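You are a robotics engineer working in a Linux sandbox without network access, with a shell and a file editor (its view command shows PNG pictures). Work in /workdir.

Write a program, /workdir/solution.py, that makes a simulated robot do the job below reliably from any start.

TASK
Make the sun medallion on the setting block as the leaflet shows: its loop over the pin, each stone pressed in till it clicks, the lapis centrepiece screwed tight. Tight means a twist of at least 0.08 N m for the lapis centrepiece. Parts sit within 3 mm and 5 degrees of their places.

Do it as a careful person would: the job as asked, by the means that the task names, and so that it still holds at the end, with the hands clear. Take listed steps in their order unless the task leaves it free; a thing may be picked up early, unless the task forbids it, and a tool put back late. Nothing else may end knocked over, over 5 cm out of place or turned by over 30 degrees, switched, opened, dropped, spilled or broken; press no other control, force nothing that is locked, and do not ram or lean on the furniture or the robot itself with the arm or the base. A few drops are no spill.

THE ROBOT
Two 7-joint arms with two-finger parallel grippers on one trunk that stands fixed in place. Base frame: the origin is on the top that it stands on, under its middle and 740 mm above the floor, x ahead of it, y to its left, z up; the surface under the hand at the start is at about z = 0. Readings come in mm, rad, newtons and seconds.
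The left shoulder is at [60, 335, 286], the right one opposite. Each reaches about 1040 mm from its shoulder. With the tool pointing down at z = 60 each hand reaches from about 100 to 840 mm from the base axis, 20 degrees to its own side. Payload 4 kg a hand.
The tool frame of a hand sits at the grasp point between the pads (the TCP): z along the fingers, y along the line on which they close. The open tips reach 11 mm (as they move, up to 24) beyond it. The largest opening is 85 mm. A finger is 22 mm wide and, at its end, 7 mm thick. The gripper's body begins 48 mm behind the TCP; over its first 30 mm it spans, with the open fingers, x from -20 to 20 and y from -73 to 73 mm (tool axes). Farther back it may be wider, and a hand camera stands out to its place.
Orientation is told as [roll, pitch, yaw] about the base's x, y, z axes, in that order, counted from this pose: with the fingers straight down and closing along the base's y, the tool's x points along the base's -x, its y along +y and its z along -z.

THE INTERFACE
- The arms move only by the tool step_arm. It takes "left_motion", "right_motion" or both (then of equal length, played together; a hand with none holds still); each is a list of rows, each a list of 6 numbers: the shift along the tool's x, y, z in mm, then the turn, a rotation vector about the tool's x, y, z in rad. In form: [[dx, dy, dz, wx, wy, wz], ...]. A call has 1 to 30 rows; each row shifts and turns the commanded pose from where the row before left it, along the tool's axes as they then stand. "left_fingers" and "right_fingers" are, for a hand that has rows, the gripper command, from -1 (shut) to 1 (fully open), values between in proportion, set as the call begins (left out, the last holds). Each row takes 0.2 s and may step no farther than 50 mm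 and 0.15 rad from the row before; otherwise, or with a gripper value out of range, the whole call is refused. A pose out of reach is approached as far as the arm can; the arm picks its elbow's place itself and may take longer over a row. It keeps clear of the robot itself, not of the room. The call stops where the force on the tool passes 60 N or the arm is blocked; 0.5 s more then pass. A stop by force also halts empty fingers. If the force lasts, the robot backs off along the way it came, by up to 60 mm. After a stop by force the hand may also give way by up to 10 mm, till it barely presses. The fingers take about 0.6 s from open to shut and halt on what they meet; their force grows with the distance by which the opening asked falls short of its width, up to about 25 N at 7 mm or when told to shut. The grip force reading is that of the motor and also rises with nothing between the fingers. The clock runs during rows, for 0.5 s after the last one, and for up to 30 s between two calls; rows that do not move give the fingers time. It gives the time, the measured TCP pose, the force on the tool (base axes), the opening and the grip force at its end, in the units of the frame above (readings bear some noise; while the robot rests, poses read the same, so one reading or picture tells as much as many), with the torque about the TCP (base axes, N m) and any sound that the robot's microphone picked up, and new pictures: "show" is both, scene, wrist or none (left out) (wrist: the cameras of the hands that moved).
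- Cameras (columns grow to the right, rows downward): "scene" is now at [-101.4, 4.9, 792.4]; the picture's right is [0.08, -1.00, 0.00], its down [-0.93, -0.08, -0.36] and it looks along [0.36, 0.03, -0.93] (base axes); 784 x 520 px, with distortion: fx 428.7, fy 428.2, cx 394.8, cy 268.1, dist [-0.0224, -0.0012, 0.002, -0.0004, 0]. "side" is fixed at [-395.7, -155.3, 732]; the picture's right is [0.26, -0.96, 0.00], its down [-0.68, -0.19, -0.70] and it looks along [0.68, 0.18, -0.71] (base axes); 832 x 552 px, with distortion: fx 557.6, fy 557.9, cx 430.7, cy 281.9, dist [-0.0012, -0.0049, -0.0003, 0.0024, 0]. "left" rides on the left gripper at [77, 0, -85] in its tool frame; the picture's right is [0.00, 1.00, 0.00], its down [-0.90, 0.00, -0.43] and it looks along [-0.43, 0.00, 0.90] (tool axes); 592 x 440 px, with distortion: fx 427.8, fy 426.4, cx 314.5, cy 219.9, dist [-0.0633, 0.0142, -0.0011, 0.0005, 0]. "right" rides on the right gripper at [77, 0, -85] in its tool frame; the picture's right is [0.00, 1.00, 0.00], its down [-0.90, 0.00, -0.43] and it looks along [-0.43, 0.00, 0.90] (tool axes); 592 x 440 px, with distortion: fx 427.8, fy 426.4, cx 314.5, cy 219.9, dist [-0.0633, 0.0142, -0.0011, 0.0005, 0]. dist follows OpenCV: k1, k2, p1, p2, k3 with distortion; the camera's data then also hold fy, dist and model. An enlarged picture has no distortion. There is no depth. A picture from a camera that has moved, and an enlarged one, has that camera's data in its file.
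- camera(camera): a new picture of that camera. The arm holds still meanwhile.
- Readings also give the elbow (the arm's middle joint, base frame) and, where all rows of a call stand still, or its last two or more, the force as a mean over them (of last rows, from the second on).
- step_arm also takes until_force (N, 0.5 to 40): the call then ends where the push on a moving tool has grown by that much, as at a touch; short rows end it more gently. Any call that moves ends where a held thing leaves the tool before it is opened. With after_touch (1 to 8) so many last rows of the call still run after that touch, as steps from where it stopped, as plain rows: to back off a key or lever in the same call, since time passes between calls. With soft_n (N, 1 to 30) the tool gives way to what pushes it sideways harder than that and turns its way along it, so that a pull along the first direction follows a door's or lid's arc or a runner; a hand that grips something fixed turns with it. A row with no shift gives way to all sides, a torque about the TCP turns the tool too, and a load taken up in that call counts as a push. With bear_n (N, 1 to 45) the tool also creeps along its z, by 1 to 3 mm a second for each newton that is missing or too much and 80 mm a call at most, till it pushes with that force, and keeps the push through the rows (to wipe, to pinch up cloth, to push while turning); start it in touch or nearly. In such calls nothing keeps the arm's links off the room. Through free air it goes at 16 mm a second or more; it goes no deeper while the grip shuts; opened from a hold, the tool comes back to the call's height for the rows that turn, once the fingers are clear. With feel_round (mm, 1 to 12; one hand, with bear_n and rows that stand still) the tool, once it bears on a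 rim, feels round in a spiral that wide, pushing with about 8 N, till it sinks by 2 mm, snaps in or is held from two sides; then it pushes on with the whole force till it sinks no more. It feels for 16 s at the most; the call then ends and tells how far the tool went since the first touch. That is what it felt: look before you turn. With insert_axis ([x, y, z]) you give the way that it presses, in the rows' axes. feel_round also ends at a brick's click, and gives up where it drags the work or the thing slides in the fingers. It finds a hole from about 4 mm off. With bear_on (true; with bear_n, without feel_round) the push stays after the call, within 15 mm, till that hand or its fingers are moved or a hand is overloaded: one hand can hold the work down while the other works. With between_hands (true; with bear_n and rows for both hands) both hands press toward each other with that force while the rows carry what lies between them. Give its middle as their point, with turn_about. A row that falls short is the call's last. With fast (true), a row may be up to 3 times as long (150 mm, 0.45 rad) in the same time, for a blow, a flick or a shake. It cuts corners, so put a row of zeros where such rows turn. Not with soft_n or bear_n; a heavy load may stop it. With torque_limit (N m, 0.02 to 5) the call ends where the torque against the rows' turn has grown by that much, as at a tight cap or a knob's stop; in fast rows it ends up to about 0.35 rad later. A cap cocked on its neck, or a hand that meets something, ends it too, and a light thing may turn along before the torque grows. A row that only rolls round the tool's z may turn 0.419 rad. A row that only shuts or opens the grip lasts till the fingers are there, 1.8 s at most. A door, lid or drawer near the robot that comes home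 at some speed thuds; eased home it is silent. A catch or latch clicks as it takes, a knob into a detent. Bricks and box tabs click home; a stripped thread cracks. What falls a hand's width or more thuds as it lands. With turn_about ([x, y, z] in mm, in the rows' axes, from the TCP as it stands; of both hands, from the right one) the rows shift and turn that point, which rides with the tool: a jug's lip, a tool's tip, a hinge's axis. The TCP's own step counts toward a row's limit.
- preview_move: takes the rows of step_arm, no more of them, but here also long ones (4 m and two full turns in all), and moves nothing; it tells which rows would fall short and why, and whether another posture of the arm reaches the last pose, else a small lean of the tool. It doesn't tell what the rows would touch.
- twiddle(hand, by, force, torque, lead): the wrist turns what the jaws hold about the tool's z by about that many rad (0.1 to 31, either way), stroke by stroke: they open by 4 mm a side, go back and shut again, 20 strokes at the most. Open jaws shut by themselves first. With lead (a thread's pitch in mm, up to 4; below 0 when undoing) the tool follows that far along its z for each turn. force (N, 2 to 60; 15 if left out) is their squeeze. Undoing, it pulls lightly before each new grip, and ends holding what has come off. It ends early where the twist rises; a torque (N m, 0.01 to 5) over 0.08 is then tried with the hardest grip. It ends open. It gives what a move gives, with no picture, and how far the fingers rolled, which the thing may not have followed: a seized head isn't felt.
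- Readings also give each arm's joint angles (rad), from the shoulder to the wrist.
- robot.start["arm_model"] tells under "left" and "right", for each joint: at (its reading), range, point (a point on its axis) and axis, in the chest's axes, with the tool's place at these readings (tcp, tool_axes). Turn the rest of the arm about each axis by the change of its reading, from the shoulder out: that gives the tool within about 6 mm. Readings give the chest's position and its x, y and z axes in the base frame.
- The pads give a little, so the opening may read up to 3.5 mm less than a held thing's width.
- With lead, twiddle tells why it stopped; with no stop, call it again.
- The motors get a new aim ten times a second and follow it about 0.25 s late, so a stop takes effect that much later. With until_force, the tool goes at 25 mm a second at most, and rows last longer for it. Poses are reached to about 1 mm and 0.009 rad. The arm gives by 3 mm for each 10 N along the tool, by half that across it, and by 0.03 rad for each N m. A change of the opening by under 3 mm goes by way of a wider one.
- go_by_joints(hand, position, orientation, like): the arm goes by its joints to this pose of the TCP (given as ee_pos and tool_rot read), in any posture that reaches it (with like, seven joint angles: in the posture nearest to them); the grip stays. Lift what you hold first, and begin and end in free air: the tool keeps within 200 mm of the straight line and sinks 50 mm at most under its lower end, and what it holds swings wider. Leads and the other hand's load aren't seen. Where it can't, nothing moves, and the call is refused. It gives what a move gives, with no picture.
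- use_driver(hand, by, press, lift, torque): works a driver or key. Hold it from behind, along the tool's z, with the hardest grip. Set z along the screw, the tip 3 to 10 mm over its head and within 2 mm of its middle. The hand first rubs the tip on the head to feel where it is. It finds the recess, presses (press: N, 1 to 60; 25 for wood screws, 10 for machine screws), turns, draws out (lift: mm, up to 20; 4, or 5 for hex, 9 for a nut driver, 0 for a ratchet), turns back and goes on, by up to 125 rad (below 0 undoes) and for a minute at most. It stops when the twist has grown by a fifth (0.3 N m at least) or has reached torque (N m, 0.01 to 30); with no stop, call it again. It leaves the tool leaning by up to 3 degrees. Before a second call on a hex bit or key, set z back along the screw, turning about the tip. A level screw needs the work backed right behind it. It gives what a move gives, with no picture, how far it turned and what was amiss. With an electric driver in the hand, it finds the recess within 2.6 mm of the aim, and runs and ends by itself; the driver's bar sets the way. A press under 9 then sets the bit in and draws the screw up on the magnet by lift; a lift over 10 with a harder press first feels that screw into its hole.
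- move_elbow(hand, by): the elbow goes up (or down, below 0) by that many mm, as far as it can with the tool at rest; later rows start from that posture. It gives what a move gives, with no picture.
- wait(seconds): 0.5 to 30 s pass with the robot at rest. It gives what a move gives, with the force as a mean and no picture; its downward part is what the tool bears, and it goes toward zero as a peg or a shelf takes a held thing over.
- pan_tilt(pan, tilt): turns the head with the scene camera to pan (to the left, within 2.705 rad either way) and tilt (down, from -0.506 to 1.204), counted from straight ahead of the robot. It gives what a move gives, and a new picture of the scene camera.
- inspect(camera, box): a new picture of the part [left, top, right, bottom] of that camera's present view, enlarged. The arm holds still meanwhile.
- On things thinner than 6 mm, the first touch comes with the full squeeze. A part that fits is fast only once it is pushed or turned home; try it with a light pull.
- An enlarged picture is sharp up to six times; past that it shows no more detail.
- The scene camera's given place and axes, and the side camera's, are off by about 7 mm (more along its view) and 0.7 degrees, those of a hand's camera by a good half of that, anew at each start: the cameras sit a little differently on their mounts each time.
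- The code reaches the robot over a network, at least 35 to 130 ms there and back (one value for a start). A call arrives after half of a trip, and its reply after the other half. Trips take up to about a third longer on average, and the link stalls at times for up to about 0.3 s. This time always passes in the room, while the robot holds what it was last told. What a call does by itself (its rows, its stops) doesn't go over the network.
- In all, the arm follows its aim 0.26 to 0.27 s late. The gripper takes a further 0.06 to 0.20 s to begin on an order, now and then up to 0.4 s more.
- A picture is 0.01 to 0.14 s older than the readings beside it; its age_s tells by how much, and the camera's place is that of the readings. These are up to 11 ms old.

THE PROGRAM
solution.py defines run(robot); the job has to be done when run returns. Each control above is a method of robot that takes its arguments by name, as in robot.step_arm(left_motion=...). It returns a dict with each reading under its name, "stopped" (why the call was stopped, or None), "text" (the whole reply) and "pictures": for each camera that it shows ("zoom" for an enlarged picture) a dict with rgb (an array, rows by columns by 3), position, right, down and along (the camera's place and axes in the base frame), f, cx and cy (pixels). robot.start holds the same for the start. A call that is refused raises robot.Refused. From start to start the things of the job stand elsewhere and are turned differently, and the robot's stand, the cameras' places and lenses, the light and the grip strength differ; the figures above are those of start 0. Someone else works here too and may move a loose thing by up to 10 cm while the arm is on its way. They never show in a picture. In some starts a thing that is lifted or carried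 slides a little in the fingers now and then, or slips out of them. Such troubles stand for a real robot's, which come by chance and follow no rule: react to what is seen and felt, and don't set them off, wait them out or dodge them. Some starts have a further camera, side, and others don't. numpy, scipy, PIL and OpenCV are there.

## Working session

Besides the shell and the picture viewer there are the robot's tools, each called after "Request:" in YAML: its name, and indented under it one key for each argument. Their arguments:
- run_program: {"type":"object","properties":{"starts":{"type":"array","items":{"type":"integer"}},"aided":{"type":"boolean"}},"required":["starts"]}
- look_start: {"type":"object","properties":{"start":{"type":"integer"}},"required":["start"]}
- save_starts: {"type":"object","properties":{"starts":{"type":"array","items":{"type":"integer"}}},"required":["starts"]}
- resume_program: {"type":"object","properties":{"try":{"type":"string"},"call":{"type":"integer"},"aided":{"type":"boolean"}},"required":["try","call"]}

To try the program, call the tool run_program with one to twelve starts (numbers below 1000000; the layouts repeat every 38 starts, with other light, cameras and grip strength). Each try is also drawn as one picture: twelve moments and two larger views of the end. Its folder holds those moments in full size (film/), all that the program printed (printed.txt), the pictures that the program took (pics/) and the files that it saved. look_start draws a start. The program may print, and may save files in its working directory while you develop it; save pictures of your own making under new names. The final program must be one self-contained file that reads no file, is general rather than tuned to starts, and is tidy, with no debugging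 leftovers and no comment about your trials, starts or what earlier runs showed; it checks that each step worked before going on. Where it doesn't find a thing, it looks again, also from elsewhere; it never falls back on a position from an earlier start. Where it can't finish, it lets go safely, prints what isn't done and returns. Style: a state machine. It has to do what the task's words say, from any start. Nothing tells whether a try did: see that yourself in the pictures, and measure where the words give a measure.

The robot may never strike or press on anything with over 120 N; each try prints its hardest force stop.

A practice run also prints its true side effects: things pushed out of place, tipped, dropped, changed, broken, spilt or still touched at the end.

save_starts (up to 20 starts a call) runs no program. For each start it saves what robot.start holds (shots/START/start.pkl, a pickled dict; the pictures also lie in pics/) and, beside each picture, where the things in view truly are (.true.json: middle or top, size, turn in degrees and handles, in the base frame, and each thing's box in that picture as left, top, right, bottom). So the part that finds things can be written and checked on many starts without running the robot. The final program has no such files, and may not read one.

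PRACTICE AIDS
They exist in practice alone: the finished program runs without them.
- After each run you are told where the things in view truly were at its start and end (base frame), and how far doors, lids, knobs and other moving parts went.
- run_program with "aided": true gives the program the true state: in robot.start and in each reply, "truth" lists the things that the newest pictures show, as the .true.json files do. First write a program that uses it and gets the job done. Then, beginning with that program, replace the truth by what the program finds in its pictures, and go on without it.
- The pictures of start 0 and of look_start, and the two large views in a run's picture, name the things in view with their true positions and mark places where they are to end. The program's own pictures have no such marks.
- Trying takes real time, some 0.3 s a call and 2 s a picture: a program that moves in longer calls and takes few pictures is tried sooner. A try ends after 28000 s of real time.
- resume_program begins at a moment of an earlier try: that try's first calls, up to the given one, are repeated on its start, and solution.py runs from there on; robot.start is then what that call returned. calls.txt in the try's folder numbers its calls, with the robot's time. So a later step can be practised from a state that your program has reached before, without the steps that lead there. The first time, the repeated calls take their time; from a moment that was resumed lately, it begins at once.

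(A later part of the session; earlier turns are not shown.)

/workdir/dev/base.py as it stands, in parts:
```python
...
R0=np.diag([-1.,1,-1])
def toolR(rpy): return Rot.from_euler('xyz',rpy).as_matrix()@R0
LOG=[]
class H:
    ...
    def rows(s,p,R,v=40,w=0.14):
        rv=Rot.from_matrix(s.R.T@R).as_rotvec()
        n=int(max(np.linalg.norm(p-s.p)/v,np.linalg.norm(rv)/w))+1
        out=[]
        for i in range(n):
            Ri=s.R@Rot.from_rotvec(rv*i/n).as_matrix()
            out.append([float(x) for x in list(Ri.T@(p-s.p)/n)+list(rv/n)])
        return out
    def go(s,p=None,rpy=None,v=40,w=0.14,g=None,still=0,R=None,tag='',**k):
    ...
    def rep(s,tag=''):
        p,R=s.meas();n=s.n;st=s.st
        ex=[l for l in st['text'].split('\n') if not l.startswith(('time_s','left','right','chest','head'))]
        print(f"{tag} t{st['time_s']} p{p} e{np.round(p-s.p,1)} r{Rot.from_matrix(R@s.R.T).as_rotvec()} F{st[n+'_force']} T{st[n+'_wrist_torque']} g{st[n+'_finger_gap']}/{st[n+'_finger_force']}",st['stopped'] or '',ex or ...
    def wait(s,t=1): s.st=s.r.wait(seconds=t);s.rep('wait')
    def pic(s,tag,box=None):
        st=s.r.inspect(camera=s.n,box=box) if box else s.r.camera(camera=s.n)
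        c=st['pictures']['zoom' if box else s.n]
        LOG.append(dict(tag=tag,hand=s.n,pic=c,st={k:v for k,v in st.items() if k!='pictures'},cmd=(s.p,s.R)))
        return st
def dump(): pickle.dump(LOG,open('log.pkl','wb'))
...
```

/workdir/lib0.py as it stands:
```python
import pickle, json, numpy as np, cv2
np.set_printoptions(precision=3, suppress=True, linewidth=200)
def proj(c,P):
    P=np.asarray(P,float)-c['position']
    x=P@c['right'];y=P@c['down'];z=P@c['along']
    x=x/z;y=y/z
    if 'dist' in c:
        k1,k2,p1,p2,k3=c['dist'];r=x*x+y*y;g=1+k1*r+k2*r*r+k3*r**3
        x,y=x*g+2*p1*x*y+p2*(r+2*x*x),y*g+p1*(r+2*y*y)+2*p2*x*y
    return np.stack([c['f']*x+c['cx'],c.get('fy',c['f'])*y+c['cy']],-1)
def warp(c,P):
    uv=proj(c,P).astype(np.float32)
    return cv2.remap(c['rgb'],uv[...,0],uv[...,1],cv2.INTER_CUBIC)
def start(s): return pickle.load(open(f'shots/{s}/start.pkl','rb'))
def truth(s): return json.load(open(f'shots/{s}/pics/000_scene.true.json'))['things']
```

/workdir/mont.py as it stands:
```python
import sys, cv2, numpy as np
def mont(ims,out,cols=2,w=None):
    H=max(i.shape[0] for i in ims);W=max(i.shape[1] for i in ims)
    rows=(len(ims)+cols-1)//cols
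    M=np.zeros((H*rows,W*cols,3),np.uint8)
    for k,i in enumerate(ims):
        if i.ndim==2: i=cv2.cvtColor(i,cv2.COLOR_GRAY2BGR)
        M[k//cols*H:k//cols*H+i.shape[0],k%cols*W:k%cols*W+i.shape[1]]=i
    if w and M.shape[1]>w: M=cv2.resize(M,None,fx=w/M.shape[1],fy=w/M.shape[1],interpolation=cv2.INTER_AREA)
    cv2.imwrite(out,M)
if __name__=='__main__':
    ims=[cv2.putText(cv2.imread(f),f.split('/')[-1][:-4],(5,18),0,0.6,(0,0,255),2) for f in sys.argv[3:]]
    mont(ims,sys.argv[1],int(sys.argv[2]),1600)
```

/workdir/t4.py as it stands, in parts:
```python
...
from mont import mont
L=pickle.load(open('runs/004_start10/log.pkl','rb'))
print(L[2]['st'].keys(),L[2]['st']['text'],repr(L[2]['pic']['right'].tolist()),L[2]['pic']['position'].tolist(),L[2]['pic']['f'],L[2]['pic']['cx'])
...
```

View /workdir/v/c.png

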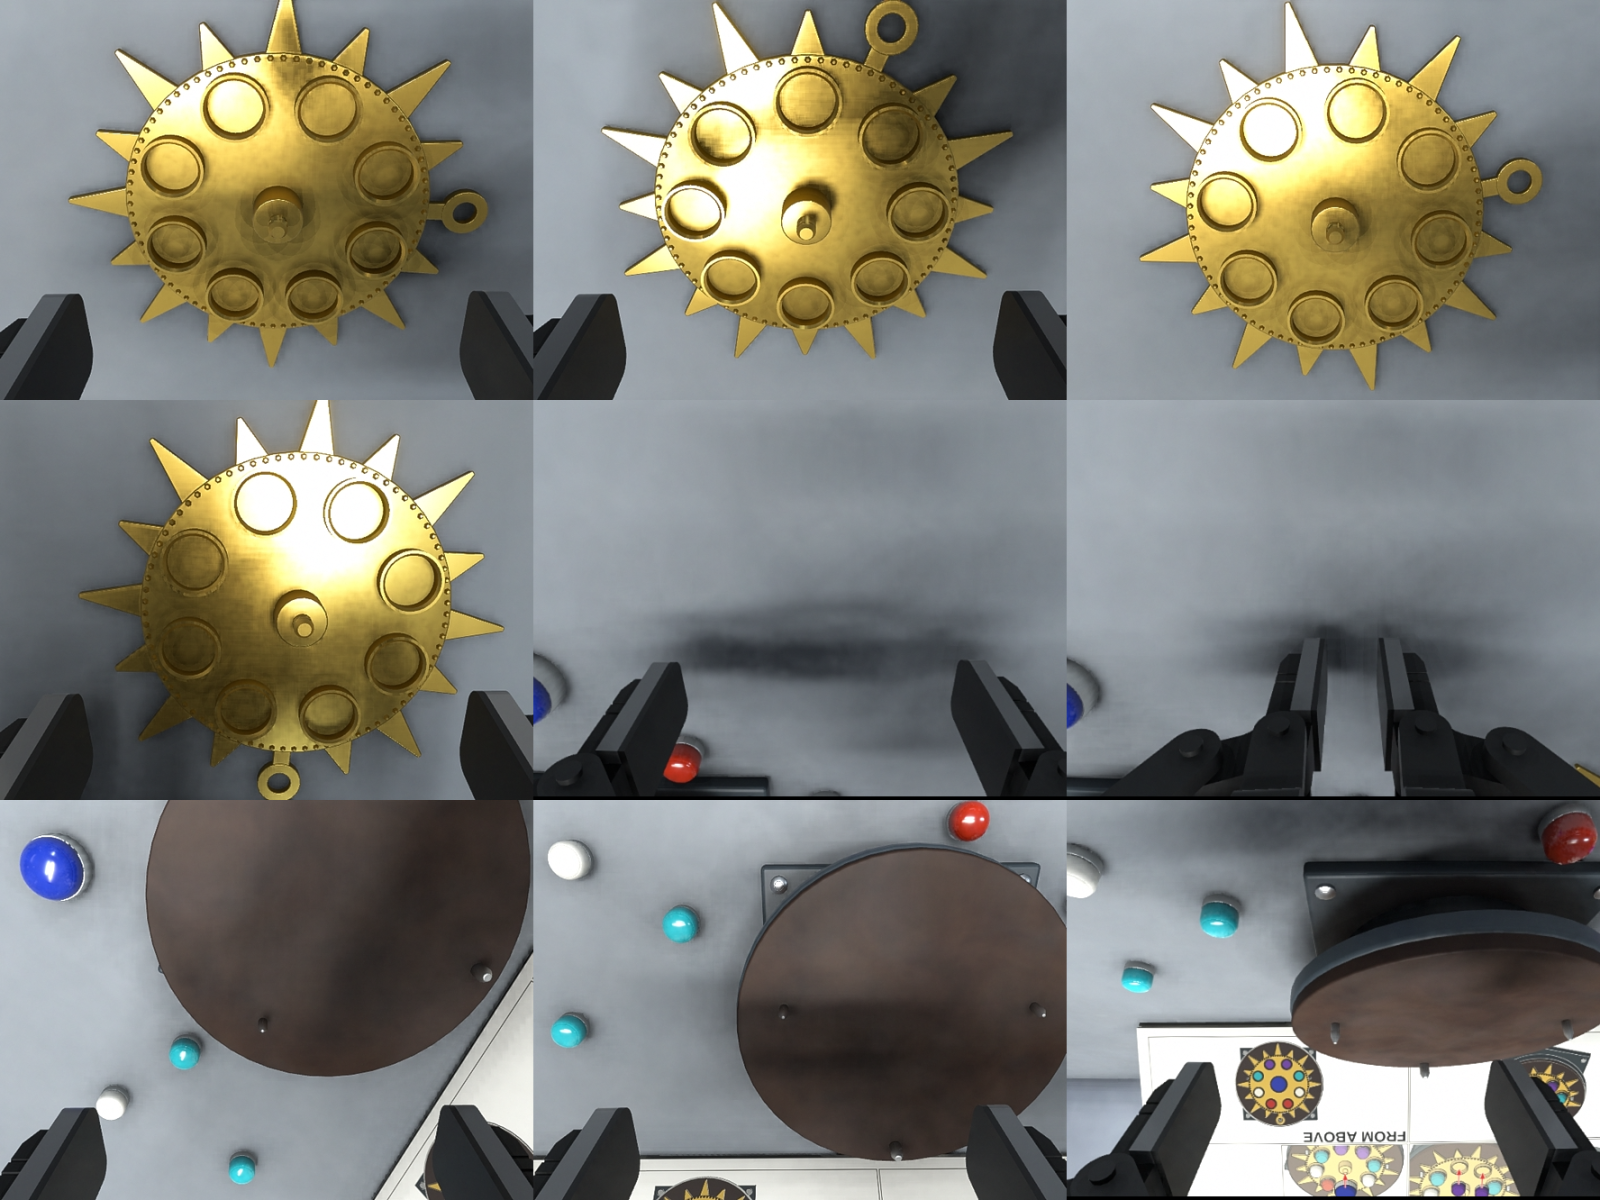

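```bash
cd /workdir; cat > t5.py <<'E'
from lib0 import *
from scipy.spatial.transform import Rotation as Rot
from scipy.optimize import least_squares
from scipy.ndimage import map_coordinates
L=pickle.load(open('runs/004_start10/log.pkl','rb'))
def fix(c,d):
    A=np.array([c['right'],c['down'],c['along']]).T
    U,_,V=np.linalg.svd(A);A=U@V
    B=A@Rot.from_rotvec(d[3:]).as_matrix()
    return dict(c,position=c['position']+A@d[:3],right=B[:,0],down=B[:,1],along=B[:,2])
def rz(a): return np.array([[np.cos(a),-np.sin(a)],[np.sin(a),np.cos(a)]])
names='R lt lb le st sb se lc lo li h hd'.split()
def outline(m):
    R,lt,lb,le,st,sb,se,lc,lo,li,h,hd=m
    P=[];N=[];Hh=[]
    for k in range(1,16):
        t,b,e=(st,sb,se) if k%2 else (lt,lb,le)
        A=rz(k*np.pi/8)
        for s in(-1,1):
            for u in np.linspace(.2,.85,4 if k%2 else 7):
                P.append(A@[47+(t-47)*u,s*(b+(e-b)*u)]);n=np.array([b-e,s*(t-47)]);N.append(A@n/np.linalg.norm(n));Hh.append(h)
        P.append(A@[t,0]);N.append(A@[1,0]);Hh.append(h)
    for k in range(16):
        for da in(-.015,.015):
            a=(k+.5)*np.pi/8+da;n=np.array([np.cos(a),np.sin(a)]);P.append(R*n);N.append(n);Hh.append(hd)
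    for a in np.linspace(-2.4,2.4,16):
        n=np.array([np.cos(a),np.sin(a)]);P.append([lc,0]+lo*n);N.append(n);Hh.append(h)
    for a in np.arange(12)*np.pi/6:
        n=np.array([np.cos(a),np.sin(a)]);P.append([lc,0]+li*n);N.append(-n);Hh.append(h)
    return np.array(P),np.array(N),np.array(Hh)
def model(c,pose,m):
    P,N,h=outline(m);A=rz(pose[2]);P=P@A.T+pose[:2];N=N@A.T
    z=np.where(((c['position'][:2]-P)*N).sum(1)>0,0,h)
    P=np.c_[P,z];T=np.c_[-N[:,1],N[:,0],0*z]
    uv=proj(c,P);t=proj(c,P+.1*T)-uv;n=np.c_[t[:,1],-t[:,0]];n/=np.linalg.norm(n,axis=1)[:,None]
    s=np.sign(((proj(c,P+.1*np.c_[N,0*z])-uv)*n).sum(1));return uv,n*s[:,None]
def edges(c,uv,n,w):
    im=c['rgb'].astype(float);g=im[...,0]-im[...,2]+np.clip(im.mean(2)-190,0,None)*2
    g=cv2.GaussianBlur(np.clip(g,-30,40),(0,0),.7)
    t=np.arange(-w,w+.01,.25);q=uv[:,None]+n[:,None]*t[None,:,None]
    pr=map_coordinates(g,[q[...,1],q[...,0]],order=1,mode='nearest');d=-np.gradient(pr,axis=1)
    k=d.argmax(1);ok=d.max(1)>1.5
    ok&=(uv>5).all(1)&(uv<[587,435]).all(1)
    W=np.clip(d-.5*d.max(1)[:,None],0,None)*(abs(t[None]-t[k][:,None])<2.1)
    return uv+n*((W*t).sum(1)/(W.sum(1)+1e-9))[:,None],ok
pics=[L[i]['pic'] for i in range(2,9)]
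x=np.r_[np.zeros(6),416,298,np.radians(88),47,69,5,.5,59,4,.5,60,7.5,4,2,3]
if __name__=='__main__':
  for it,w in enumerate((20,16,12,8,5,4,3,3)):
    obs=[]
    for p in pics:
        uv,n=model(fix(p,x[:6]),x[6:9],x[9:]);obs.append(edges(p,uv,n,w)+(n,))
    def res(x,sep=False):
        r=[]
        for p,(e,ok,n) in zip(pics,obs):
            uv,_=model(fix(p,x[:6]),x[6:9],x[9:]);r.append(((uv-e)*n).sum(1)[ok])
        return r if sep else np.concatenate(r)
    x=least_squares(res,x,loss='soft_l1',f_scale=.5,x_scale='jac').x
    print(w,x[:9],[round(float(np.median(abs(r))),2) for r in res(x,1)])
  print(dict(zip(names,x[9:].round(2))))
  np.save('x10.npy',x)
  from mont import mont
  ims=[]
  for i,z in((3,3),(8,3)):
    u,v=np.meshgrid(np.arange(-75,75,.2),np.arange(75,-75,-.2));q=np.stack([u,v],-1)@rz(x[8]).T+x[6:8]
    im=warp(fix(L[i]['pic'],x[:6]),np.dstack([q,0*u+z]))[:,:,::-1].copy()
    for p in outline(x[9:])[0]: cv2.circle(im,(int((p[0]+75)*5),int((75-p[1])*5)),1,(0,0,255),-1)
    for g in range(-70,71,10):
        cv2.line(im,((g+75)*5,372),((g+75)*5,378),(255,0,0));cv2.line(im,(372,(g+75)*5),(378,(g+75)*5),(255,0,0))
    ims.append(im)
  mont(ims,'v/c.png',2)
E
python3 t5.py
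```

```text
20 [  1.405   0.738  -0.111  -0.001  -0.011   0.018 415.745 297.957   1.517] [0.45, 0.36, 0.42, 0.28, 0.29, 0.35, 0.36]
16 [  1.285   0.824   0.163  -0.     -0.011   0.017 415.749 297.946   1.519] [0.42, 0.32, 0.32, 0.19, 0.17, 0.27, 0.29]
12 [  1.292   0.822   0.154  -0.     -0.011   0.017 415.748 297.946   1.519] [0.41, 0.27, 0.33, 0.18, 0.16, 0.27, 0.29]
8 [  1.299   0.822   0.155  -0.     -0.011   0.017 415.748 297.947   1.518] [0.41, 0.27, 0.33, 0.17, 0.16, 0.27, 0.27]
5 [  1.298   0.821   0.15   -0.     -0.011   0.017 415.748 297.947   1.518] [0.41, 0.27, 0.33, 0.17, 0.16, 0.27, 0.27]
4 [  1.302   0.821   0.149  -0.     -0.011   0.017 415.748 297.947   1.518] [0.41, 0.27, 0.33, 0.17, 0.16, 0.27, 0.27]
3 [  1.302   0.82    0.145  -0.     -0.011   0.017 415.748 297.947   1.518] [0.41, 0.26, 0.33, 0.17, 0.16, 0.27, 0.27]
3 [  1.302   0.82    0.145  -0.     -0.011   0.017 415.748 297.947   1.518] [0.41, 0.26, 0.33, 0.17, 0.16, 0.27, 0.27]
{'R': np.float64(49.95), 'lt': np.float64(68.92), 'lb': np.float64(6.14), 'le': np.float64(0.91), 'st': np.float64(61.93), 'sb': np.float64(6.37), 'se': np.float64(0.83), 'lc': np.float64(61.96), 'lo': np.float64(7.76), 'li': np.float64(3.7), 'h': np.float64(1.23), 'hd': np.float64(1.4)}
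```

View /workdir/v/c.png

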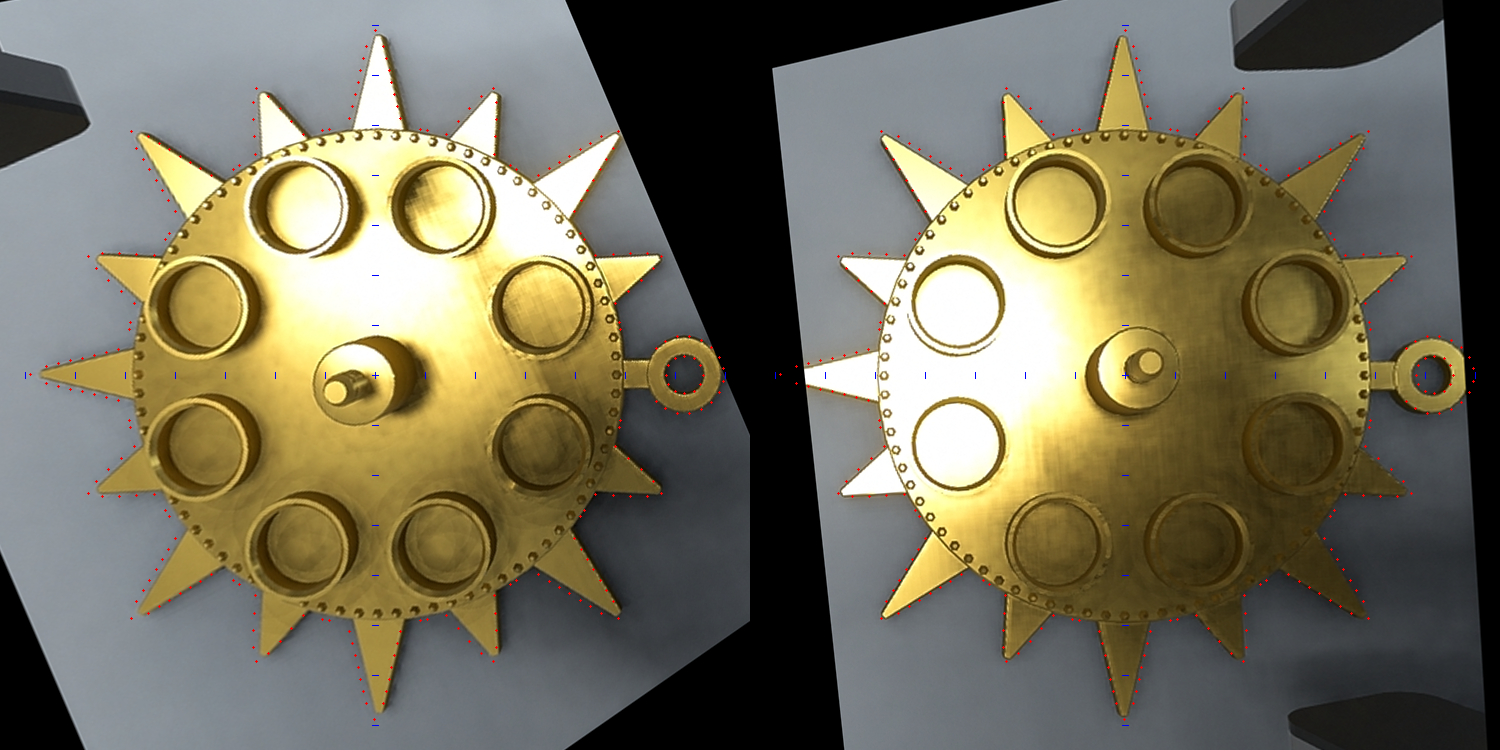

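```bash
cd /workdir; cat > t6.py <<'E'
from t5 import *
import t5
def edges2(c,uv,n,w=3.5):
    im=c['rgb'].astype(float)
    t=np.arange(-w,w+.01,.25);q=uv[:,None]+n[:,None]*t[None,:,None]
    pr=np.stack([map_coordinates(im[...,k],[q[...,1],q[...,0]],order=1,mode='nearest') for k in range(3)],-1)
    d=np.linalg.norm(np.gradient(pr,axis=1),axis=2)
    k=d.argmax(1);ok=(d.max(1)>3)&(uv>5).all(1)&(uv<[587,435]).all(1)
    W=np.clip(d-.6*d.max(1)[:,None],0,None)*(abs(t[None]-t[k][:,None])<1.6)
    return uv+n*((W*t).sum(1)/(W.sum(1)+1e-9))[:,None],ok
x=np.load('x10.npy')
for w in(3,2.5,2):
    obs=[]
    for p in pics:
        uv,n=model(fix(p,x[:6]),x[6:9],x[9:]);obs.append(edges2(p,uv,n,w)+(n,))
    def res(x,sep=False):
        r=[]
        for p,(e,ok,n) in zip(pics,obs):
            uv,_=model(fix(p,x[:6]),x[6:9],x[9:]);r.append(((uv-e)*n).sum(1)[ok])
        return r if sep else np.concatenate(r)
    x=least_squares(res,x,loss='soft_l1',f_scale=.3,x_scale='jac').x
    print(w,x[:9],[round(float(np.median(abs(r))),2) for r in res(x,1)]);print(names,x[9:].round(2))
np.save('x10b.npy',x)
# circles: score by mean gradient magnitude
cs=[fix(p,x[:6]) for p in pics]
G=[np.hypot(cv2.Sobel(np.log(c['rgb'][...,1]+10.),cv2.CV_64F,1,0),cv2.Sobel(np.log(c['rgb'][...,1]+10.),cv2.CV_64F,0,1)) for c in cs]
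a=np.linspace(0,2*np.pi,40,endpoint=False);U=np.c_[np.cos(a),np.sin(a)]
def score(cen,r,z):
    P=np.concatenate([c+r*U for c in cen])@rz(x[8]).T+x[6:8];P=np.c_[P,0*P[:,0]+z];s=0
    for c,g in zip(cs,G):
        uv=proj(c,P);s+=map_coordinates(g,[uv[:,1],uv[:,0]],order=1).mean()
    return s
cup=lambda R:[R*np.array([np.cos(t),np.sin(t)]) for t in (np.arange(8)+.5)*np.pi/4]
for lo,hi in((7.6,9.2),(9.4,11)):
  for z0,z1 in((1.5,4),(4.4,8)):
    print('cup',max((round(score(cup(R),r,z),2),R.round(2),r.round(2),z.round(2)) for R in np.arange(35.6,37.5,.2) for r in np.arange(lo,hi,.15) for z in np.arange(z0,z1,.25)))
print('hub',max((round(score([np.zeros(2)],r,z),2),r.round(2),z.round(2)) for r in np.arange(7,9.5,.1) for z in np.arange(7,16,.2)))
print('stud',max((round(score([np.zeros(2)],r,z),2),r.round(2),z.round(2)) for r in np.arange(1.5,3.5,.1) for z in np.arange(17,22,.2)))
from mont import mont
ims=[]
for i in(14,15,16,17):
    u,v=np.meshgrid(np.arange(-90,90,.35),np.arange(90,-90,-.35))
    im=warp(fix(L[i]['pic'],x[:6]),np.dstack([450+v,63-u,0*u+54.5]))[:,:,::-1].copy()
    im=np.uint8(255*(im/255.)**.6)
    for g in range(-80,81,10):
        k=int((g+90)/.35);cv2.line(im,(k,254),(k,260),(255,0,0));cv2.line(im,(254,k),(260,k),(255,0,0))
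    ims.append(im)
mont(ims[1:],'v/c.png',3)
E
python3 t6.py
```

```text
3 [  2.621   0.513   1.087   0.     -0.018   0.033 415.771 297.952   1.501] [0.35, 0.28, 0.36, 0.22, 0.25, 0.39, 0.41]
['R', 'lt', 'lb', 'le', 'st', 'sb', 'se', 'lc', 'lo', 'li', 'h', 'hd'] [49.39 68.52  5.63  0.52 61.52  5.78  0.51 61.92  7.42  4.04  0.53  0.88]
2.5 [  3.17    0.404   1.558   0.     -0.021   0.04  415.764 297.948   1.493] [0.36, 0.34, 0.37, 0.19, 0.25, 0.48, 0.43]
['R', 'lt', 'lb', 'le', 'st', 'sb', 'se', 'lc', 'lo', 'li', 'h', 'hd'] [49.35 68.46  5.64  0.54 61.46  5.75  0.56 61.91  7.43  4.07  0.18  0.58]
2 [  3.088   0.391   1.51    0.     -0.021   0.039 415.764 297.949   1.494] [0.37, 0.32, 0.36, 0.19, 0.24, 0.47, 0.44]
['R', 'lt', 'lb', 'le', 'st', 'sb', 'se', 'lc', 'lo', 'li', 'h', 'hd'] [49.35 68.46  5.64  0.53 61.47  5.75  0.56 61.92  7.44  4.07  0.2   0.61]
cup (np.float64(14.2), np.float64(36.2), np.float64(8.2), np.float64(1.5))
cup (np.float64(13.37), np.float64(36.4), np.float64(9.1), np.float64(5.15))
cup (np.float64(12.57), np.float64(36.6), np.float64(9.7), np.float64(3.75))
cup (np.float64(11.07), np.float64(36.4), np.float64(9.4), np.float64(4.9))
hub (np.float64(12.21), np.float64(7.7), np.float64(10.8))
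stud (np.float64(10.46), np.float64(2.0), np.float64(17.6))
```

View /workdir/v/c.png

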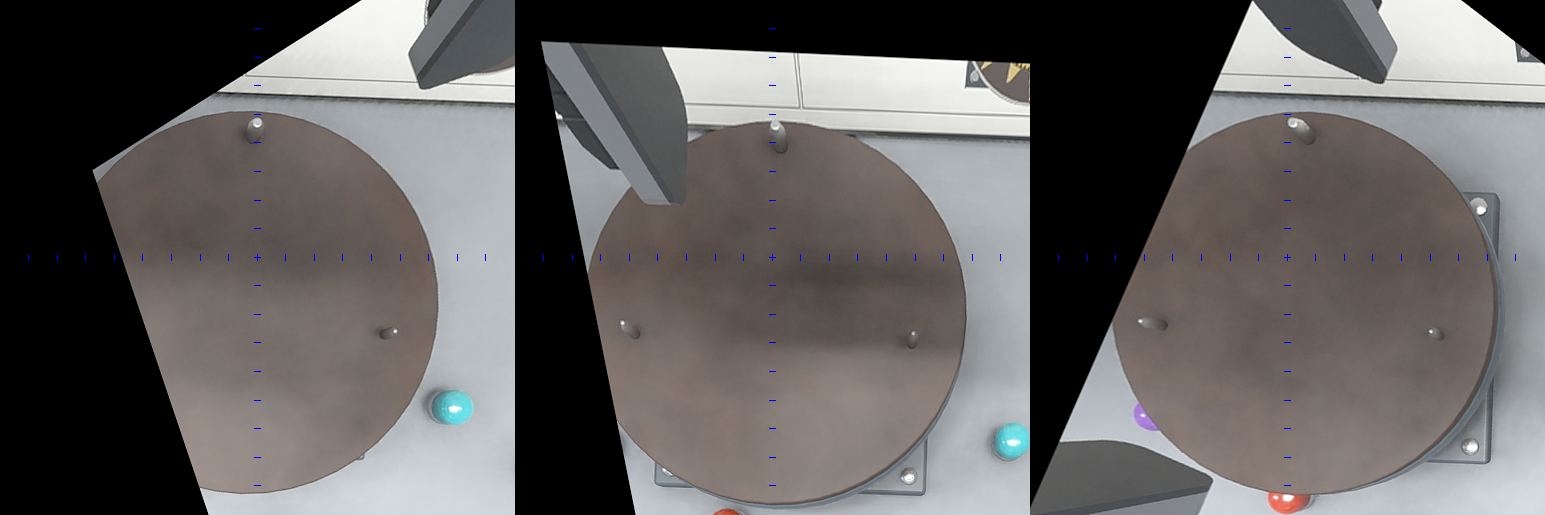

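```bash
cd /workdir; cat > t7.py <<'E'
from t5 import *
def edges2(c,uv,n,w=3.5):
    im=c['rgb'].astype(float)
    t=np.arange(-w,w+.01,.25);q=uv[:,None]+n[:,None]*t[None,:,None]
    pr=np.stack([map_coordinates(im[...,k],[q[...,1],q[...,0]],order=1,mode='nearest') for k in range(3)],-1)
    d=np.linalg.norm(np.gradient(pr,axis=1),axis=2)
    k=d.argmax(1);ok=(d.max(1)>3)&(uv>5).all(1)&(uv<[587,435]).all(1)
    W=np.clip(d-.6*d.max(1)[:,None],0,None)*(abs(t[None]-t[k][:,None])<1.6)
    return uv+n*((W*t).sum(1)/(W.sum(1)+1e-9))[:,None],ok
def edgesb(c,uv,n,w):
    im=c['rgb'].astype(float);g=cv2.GaussianBlur((im[...,0]-im[...,2])/(im.sum(2)+30)*300,(0,0),.8)
    t=np.arange(-w,w+.01,.25);q=uv[:,None]+n[:,None]*t[None,:,None]
    pr=map_coordinates(g,[q[...,1],q[...,0]],order=1,mode='nearest');d=-np.gradient(pr,axis=1)
    k=d.argmax(1);ok=(d.max(1)>.6)&(uv>5).all(1)&(uv<[587,435]).all(1)
    return uv+n*t[k][:,None],ok
a=np.linspace(0,2*np.pi,120,endpoint=False);U=np.c_[np.cos(a),np.sin(a)]
def bm(c,b):
    far=((c['position'][:2]-b[:2]-b[2]*U)*U).sum(1)<0
    P=np.c_[b[:2]+b[2]*U,np.where(far,b[3],b[3]-b[4])];uv=proj(c,P);t=np.roll(proj(c,np.c_[P[:,:2],0*a+b[3]]),-1,0)-np.roll(proj(c,np.c_[P[:,:2],0*a+b[3]]),1,0)
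    n=np.c_[t[:,1],-t[:,0]];n/=np.linalg.norm(n,axis=1)[:,None];n*=np.sign(((uv-uv.mean(0))*n).sum(1))[:,None]
    return uv,n,far
bp=[L[i]['pic'] for i in range(14,19)]
x=np.r_[np.load('x10.npy'),433,65,70,46,3]
for it,w in enumerate((14,8,5,3,2.5,2)):
    obs=[];ob=[]
    for p in pics:
        uv,n=model(fix(p,x[:6]),x[6:9],x[9:21]);obs.append((edges(p,uv,n,4) if it<3 else edges2(p,uv,n,w))+(n,))
    for p in bp:
        uv,n,far=bm(fix(p,x[:6]),x[21:]);e,ok=edgesb(p,uv,n,w) if it<4 else edges2(p,uv,n,w);ob.append((e,ok&(far|(it<4)),n))
    def res(x,sep=False):
        r=[]
        for p,(e,ok,n) in zip(pics,obs):
            uv,_=model(fix(p,x[:6]),x[6:9],x[9:21]);r.append(((uv-e)*n).sum(1)[ok])
        for p,(e,ok,n) in zip(bp,ob):
            uv,_,_=bm(fix(p,x[:6]),x[21:]);r.append(((uv-e)*n).sum(1)[ok])
        r.append(x[3:6]/.005);r.append([(x[25]-3)*.1])
        return r if sep else np.concatenate(r)
    x=least_squares(res,x,loss='soft_l1',f_scale=.3,x_scale='jac').x
    print(w,x[:9],x[21:],[round(float(np.median(abs(np.array(r)))),2) for r in res(x,1)])
print(names,x[9:21].round(2))
np.save('x10c.npy',x)
from mont import mont
ims=[]
for i in(15,16,17,18):
  for cx,cy in((62,0),(-10,-50),(-10,50)):
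    u,v=np.meshgrid(np.arange(-16,16,.125),np.arange(16,-16,-.125))
    im=warp(fix(L[i]['pic'],x[:6]),np.dstack([x[21]+cx+v,x[22]+cy-u,0*u+x[24]]))[:,:,::-1].copy()
    im=np.uint8(255*(im/255.)**.6)
    for g in range(-15,16,5):
        k=int((g+16)*8);cv2.line(im,(k,126),(k,130),(255,0,0));cv2.line(im,(126,k),(130,k),(255,0,0))
    ims.append(im)
  print(fix(L[i]['pic'],x[:6])['position']-[x[21],x[22],x[24]])
mont(ims,'v/c.png',6)
E
python3 t7.py
```

```text
14 [  0.283   0.907  -0.042  -0.     -0.005   0.005 415.747 297.944   1.532] [434.996  65.338  71.593  44.144   4.764] [0.38, 0.29, 0.37, 0.19, 0.16, 0.31, 0.33, 0.35, 0.23, 0.23, 0.22, 0.41, 0.95, 0.18]
8 [  0.284   0.913  -0.018  -0.     -0.005   0.005 415.746 297.944   1.532] [434.988  65.314  71.57   44.157   4.846] [0.39, 0.31, 0.37, 0.18, 0.16, 0.32, 0.32, 0.44, 0.28, 0.26, 0.26, 0.29, 0.96, 0.18]
5 [  0.284   0.912  -0.022  -0.     -0.005   0.005 415.746 297.944   1.532] [434.994  65.324  71.583  44.136   4.81 ] [0.39, 0.31, 0.37, 0.18, 0.16, 0.31, 0.32, 0.27, 0.24, 0.25, 0.25, 0.28, 0.95, 0.18]
3 [  0.186   0.703   0.754   0.     -0.004   0.003 415.771 297.939   1.533] [434.88   65.232  71.492  43.525   4.421] [0.34, 0.39, 0.4, 0.22, 0.28, 0.49, 0.45, 0.34, 0.36, 0.3, 0.22, 0.48, 0.65, 0.14]
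2.5 [  0.313   0.673   1.375   0.001  -0.005   0.005 415.763 297.928   1.531] [434.913  65.127  71.432  43.522   3.   ] [0.4, 0.42, 0.41, 0.19, 0.23, 0.55, 0.46, 0.43, 0.35, 0.31, 0.26, 0.62, 1.04, 0.0]
2 [  0.279   0.634   1.353   0.001  -0.005   0.005 415.766 297.932   1.532] [434.899  65.141  71.429  43.526   3.   ] [0.39, 0.4, 0.42, 0.2, 0.24, 0.53, 0.5, 0.4, 0.34, 0.32, 0.25, 0.6, 0.97, 0.0]
['R', 'lt', 'lb', 'le', 'st', 'sb', 'se', 'lc', 'lo', 'li', 'h', 'hd'] [49.33 68.42  5.61  0.5  61.42  5.7   0.53 61.92  7.39  4.12  0.55  0.86]
[-37.322  26.084 179.526]
[-86.841 -44.557 179.132]
[ -38.438 -115.062  180.128]
[-167.807  -45.156   60.296]
```

View /workdir/v/c.png

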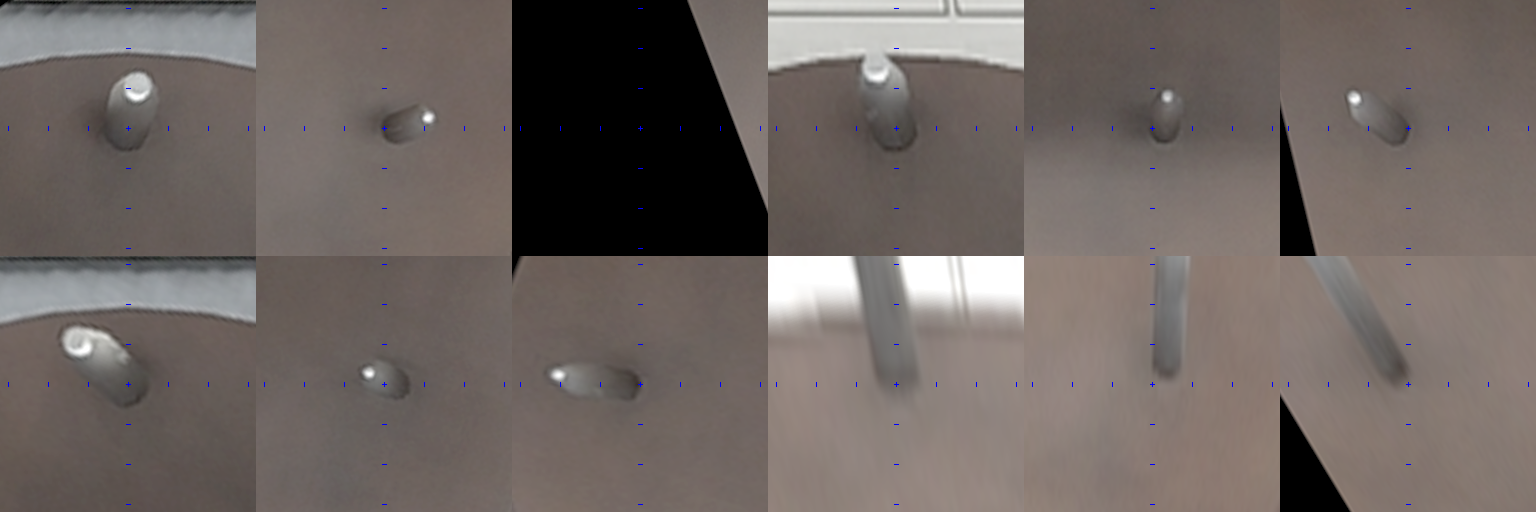

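```bash
cd /workdir; cat > dev/kin.py <<'E'
def rodrigues(axis, angle):
    k = np.cross(np.eye(3), axis)
    return np.eye(3) + np.sin(angle)[:, None, None] * k + (1 - np.cos(angle))[:, None, None] * (k @ k)
class Kin:
    def __init__(s, start, name):
        m = start['arm_model'][name]; o = np.array(start['chest position'])
        s.at = np.array(m['at']); s.lo, s.hi = np.array(m['range']).T
        s.point = np.array(m['point']) + o; s.axis = np.array(m['axis']); s.axis /= np.linalg.norm(s.axis, axis=1)[:, None]
        s.tcp = np.array(m['tcp']) + o; s.axes = Rot.from_matrix(np.array(m['tool_axes']).T).as_matrix()
        s.side = 1 if name == 'left' else -1
    def fk(s, q):
        q = np.atleast_2d(q); R = np.tile(np.eye(3), (len(q), 1, 1)); t = np.zeros((len(q), 3)); P = []; A = []
        for i in range(7):
            P.append(R @ s.point[i] + t); A.append(R @ s.axis[i])
            R = R @ rodrigues(s.axis[i], q[:, i] - s.at[i]); t = P[-1] - R @ s.point[i]
        return R @ s.tcp + t, R @ s.axes, np.stack(P, 1), np.stack(A, 1)
    def solve(s, p, R, q, n=12):
        q = q.copy()
        for _ in range(n):
            pp, RR, P, A = s.fk(q)
            e = np.c_[(p - pp) / 300, Rot.from_matrix(R @ RR.transpose(0, 2, 1)).as_rotvec()]
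            J = np.concatenate([np.cross(A, pp[:, None] - P) / 300, A], 2)
            d = (J @ np.linalg.solve(J.transpose(0, 2, 1) @ J + 1e-3 * np.eye(6), e[..., None]))[..., 0]
            q += d * np.minimum(1, .4 / (abs(d).max(1)[:, None] + 1e-9))
        return q, np.linalg.norm(e, axis=1)
    def ik(s, p, R):
        p = np.atleast_2d(p); R = R.reshape(-1, 3, 3)
        w = p - 309.5 * R[:, :, 2] - [*s.point[0, :2], s.point[1, 2]]
        r = np.hypot(w[:, 0], w[:, 1]); d = np.clip(np.linalg.norm(w, axis=1), 200, 730)
        head = np.arctan2(w[:, 1], w[:, 0]) - s.side * np.arcsin(np.clip(24.6 / r, 0, 1))
        q = np.zeros((len(p), 7)); a, b = 420.8, 314.4
        q[:, 0] = -s.side * head
        q[:, 1] = np.arctan2(r, w[:, 2]) - np.arccos((a * a + d * d - b * b) / (2 * a * d))
        q[:, 3] = np.arccos((d * d - a * a - b * b) / (2 * a * b))
        q[:, 5] = np.arctan2(R[:, 0, 2] * np.cos(head) + R[:, 1, 2] * np.sin(head), R[:, 2, 2]) % (2 * np.pi) - q[:, 1] - q[:, 3]
        _, RR, _, A = s.fk(q); x = RR[:, :, 0]
        q[:, 6] = np.arctan2((np.cross(x, R[:, :, 0]) * A[:, 6]).sum(1), (x * R[:, :, 0]).sum(1))
        q, e = s.solve(p, R, q)
        q[:, 6] = (q[:, 6] + np.pi) % (2 * np.pi) - np.pi
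        return q, e
def jgo(h, p, rpy, tag=''):
    if not hasattr(h,'k'): h.k=Kin(h.r.start,h.n)
    R = toolR(rpy) if np.ndim(rpy)==1 else rpy; q, e = h.k.ik(np.array(p, float), R)
    rpy=Rot.from_matrix(R@R0).as_euler('xyz')
    try: h.st = h.r.go_by_joints(hand=h.n, position=[float(v) for v in p], orientation=[float(v) for v in rpy], like=[float(v) for v in q[0]])
    except h.r.Refused as x:
        print('REFUSED', tag, p, rpy, q[0], e, x); return False
    h.p, h.R = np.array(p, float), R; h.rep('J'+tag); print('     dq', np.array(h.st[h.n + '_joint angles']) - q[0], 'q', q[0].round(2))
    return True
E
sed -i "s/('time_s','left','right','chest','head')/('time_s','left_','right_','left joints','right joints','chest','head','stopped in','stops so','hardest')/; s/st\['stopped'\] or ''/(st['stopped'] or '')[:90]/" dev/base.py
cat > dev/e2.py <<'E'
def prev(h,p,rpy=None):
    R=h.R if rpy is None else toolR(rpy)
    r=h.r.preview_move(**{h.n+'_motion':h.rows(np.array(p,float),R,10)[:30]});print('PREV',p,r['text'][:600].replace('\n',' | '));return r
def run(robot):
    L=H(robot,'left');Rr=H(robot,'right')
    jgo(Rr,[220,-280,320],[0,0,-1.6]);jgo(L,[220,280,320],[0,0,1.6])
    st=robot.pan_tilt(pan=0,tilt=1.204);LOG.append(dict(tag='scene',pic=st['pictures']['scene']));print(st['text'][-200:])
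    jgo(L,[300,150,200],[0,0,1.6]);jgo(L,[300,150,200],[0,0,4.6]);jgo(L,[300,150,200],[0,0,0]);L.wait()
    L.go([300,150,150],still=2)
    jgo(L,[330,0,330],[0,1.3,0]);L.pic('mast')
    jgo(L,[300,150,300],[0,0,1.6])
    R=Rot.from_euler('x',-0.6).as_matrix()@toolR([0,0,1.57+3.14])
    jgo(L,[0,150,200],[0,0,3.14]);L.pic('mast')
    jgo(L,[0,150,200],Rot.from_euler('x',-0.5).as_matrix()@toolR([0,0,1.57+3.14]));L.pic('mast')
    jgo(L,[-100,100,130],[0,0,3.14]);r=prev(L,[-100,-100,130]);print(r.keys())
    jgo(L,[-100,100,40],[0,0,3.14]);prev(L,[-100,-100,40]);prev(L,[100,100,40]);prev(L,[0,0,40])
    jgo(L,[0,100,130],[0,0,3.14]);prev(L,[0,0,130])
    jgo(L,[150,50,130],[0,0,3.14]);jgo(L,[200,0,130],[0,0,3.14]);prev(L,[0,0,130]);jgo(L,[200,0,40],[0,0,3.14]);prev(L,[0,0,40])
    prev(L,[150,-280,40]);prev(L,[100,280,40])
    dump()
E
cat dev/base.py dev/kin.py dev/e2.py > solution.py
```

```text
(no output)
```

Request:
run_program:
  starts: [10]

```text
start 10: the program ran to its end; ended at 65 s after 30 calls; force stops 0; side effects: none; picture: runs/005_start10/film.png
truly, at the start (base frame, mm): brass sun plate middle [416.0, 298.0, 10.0], turned -2.0 degrees; carnelian stone middle [356.0, 92.0, 7.0], turned 18.0 degrees; carnelian stone middle [442.0, -254.0, 7.0], turned -1.0 degrees; howlite stone middle [390.0, -268.0, 7.0], turned 66.0 degrees; howlite stone middle [370.0, -80.0, 7.0], turned 18.0 degrees; turquoise stone middle [399.0, -35.0, 7.0], turned -89.0 degrees; turquoise stone middle [453.0, -99.0, 7.0], turned -144.0 degrees; amethyst stone middle [241.0, -59.0, 7.0], turned 2.0 degrees; amethyst stone middle [391.0, 153.0, 7.0], turned 129.0 degrees; lapis centrepiece middle [319.0, 34.0, 10.0], turned -122.0 degrees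; leaflet middle [636.0, 65.0, 133.0], turned -90.0 degrees
truly, at the end (base frame, mm): brass sun plate middle [416.0, 298.0, 10.0], turned -2.0 degrees; carnelian stone middle [356.0, 92.0, 7.0], turned 18.0 degrees; carnelian stone middle [442.0, -254.0, 7.0], turned -1.0 degrees; howlite stone middle [390.0, -268.0, 7.0], turned 66.0 degrees; howlite stone middle [370.0, -80.0, 7.0], turned 18.0 degrees; turquoise stone middle [399.0, -35.0, 7.0], turned -89.0 degrees; turquoise stone middle [453.0, -99.0, 7.0], turned -144.0 degrees; amethyst stone middle [241.0, -59.0, 7.0], turned 2.0 degrees; amethyst stone middle [391.0, 153.0, 7.0], turned 129.0 degrees; lapis centrepiece middle [319.0, 34.0, 10.0], turned -122.0 degrees; leaflet middle [636.0, 65.0, 133.0], turned -90.0 degrees
1 (row 7: the arm would meet the robot's body; short by 5.0 mm and 0.0 rad; another posture of the arm reaches the last pose)
PREV [0, 0, 40] left hand would fall short: row 6, 7, 8, 9, 10, 11, 12, 13, 14, 15 (row 6: the arm would meet the robot's body; short by 5.0 mm and 0.0 rad; no clear posture reaches the last pose from here)
J t59.3 p[  0.2 100.3 129.9] e[ 0.2  0.3 -0.1] r[0.002 0.    0.003] F[0.4, -0.4, 0.1] T[0.02, 0.0, 0.0] g85.1/0.1  
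     dq [-0.019  0.002 -0.022 -0.002  0.006  0.001 -0.011] q [ 1.85  0.15  0.03  2.4  -0.01  0.58 -1.81]
PREV [0, 0, 130] left hand would fall short: row 2, 3, 4, 5, 6, 7, 8, 9, 10, 11 (row 2: the arm would meet the robot's body; short by 9.0 mm and 0.0 rad; no clear posture reaches the last pose from here; it does with the tool turned by [-0.367, 0.367, 0.0] rad about the base axes)
J t61.8 p[150.3  50.4 130. ] e[0.3 0.4 0. ] r[0.002 0.    0.003] F[-1.4, -0.4, 0.9] T[0.0, 0.02, -0.03] g85.1/0.1  
     dq [ 0.031 -0.     0.037 -0.    -0.013  0.004  0.011] q [ 1.27  0.26  0.01  2.25 -0.01  0.63 -1.25]
J t63.0 p[200.    0.2 129.7] e[ 0.   0.2 -0.3] r[0.003 0.    0.003] F[0.4, -0.5, 0.2] T[-0.05, -0.02, -0.01] g85.1/0.2  
     dq [ 0.007  0.001  0.008 -0.002 -0.002  0.003 -0.001] q [ 1.17  0.37  0.01  2.06 -0.    0.71 -1.16]
PREV [0, 0, 130] left hand would fall short: row 17, 18, 19, 20, 21 (row 17: the arm would meet the robot's body; short by 5.0 mm and 0.0 rad; no clear posture reaches the last pose from here; it does with the tool turned by [-0.367, 0.367, 0.0] rad about the base axes)
J t64.7 p[200.2   0.1  39.7] e[ 0.2  0.1 -0.3] r[ 0.002 -0.002  0.003] F[0.0, 0.2, 0.3] T[0.03, 0.02, 0.02] g85.1/0.0  
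     dq [ 0.016  0.002  0.02  -0.    -0.021  0.002  0.017] q [ 1.16  0.58 -0.01  2.14  0.01  0.42 -1.18]
PREV [0, 0, 40] left hand would fall short: row 15, 16, 17, 18, 19, 20, 21 (row 15: the arm would meet the robot's body; short by 9.0 mm and 0.0 rad; no clear posture reaches the last pose from here)
PREV [150, -280, 40] left hand would fall short: row 24, 25, 26, 27, 28, 29 (row 24: the arm would meet the other arm; short by 9.0 mm and 0.0 rad; no clear posture reaches the last pose from here; it does with the tool turned by [-0.262, 0.0, 0.0] rad about the base axes)
PREV [100, 280, 40] left hand would fall short: row 15, 16, 17, 18, 19, 20, 21, 22, 23, 24, 25, 26, 27, 28, 29, 30 (row 15: joint 4 at its end (1 is at the shoulder); short by 12.0 mm and 0.0 rad; no clear posture reaches the last pose from here)
```

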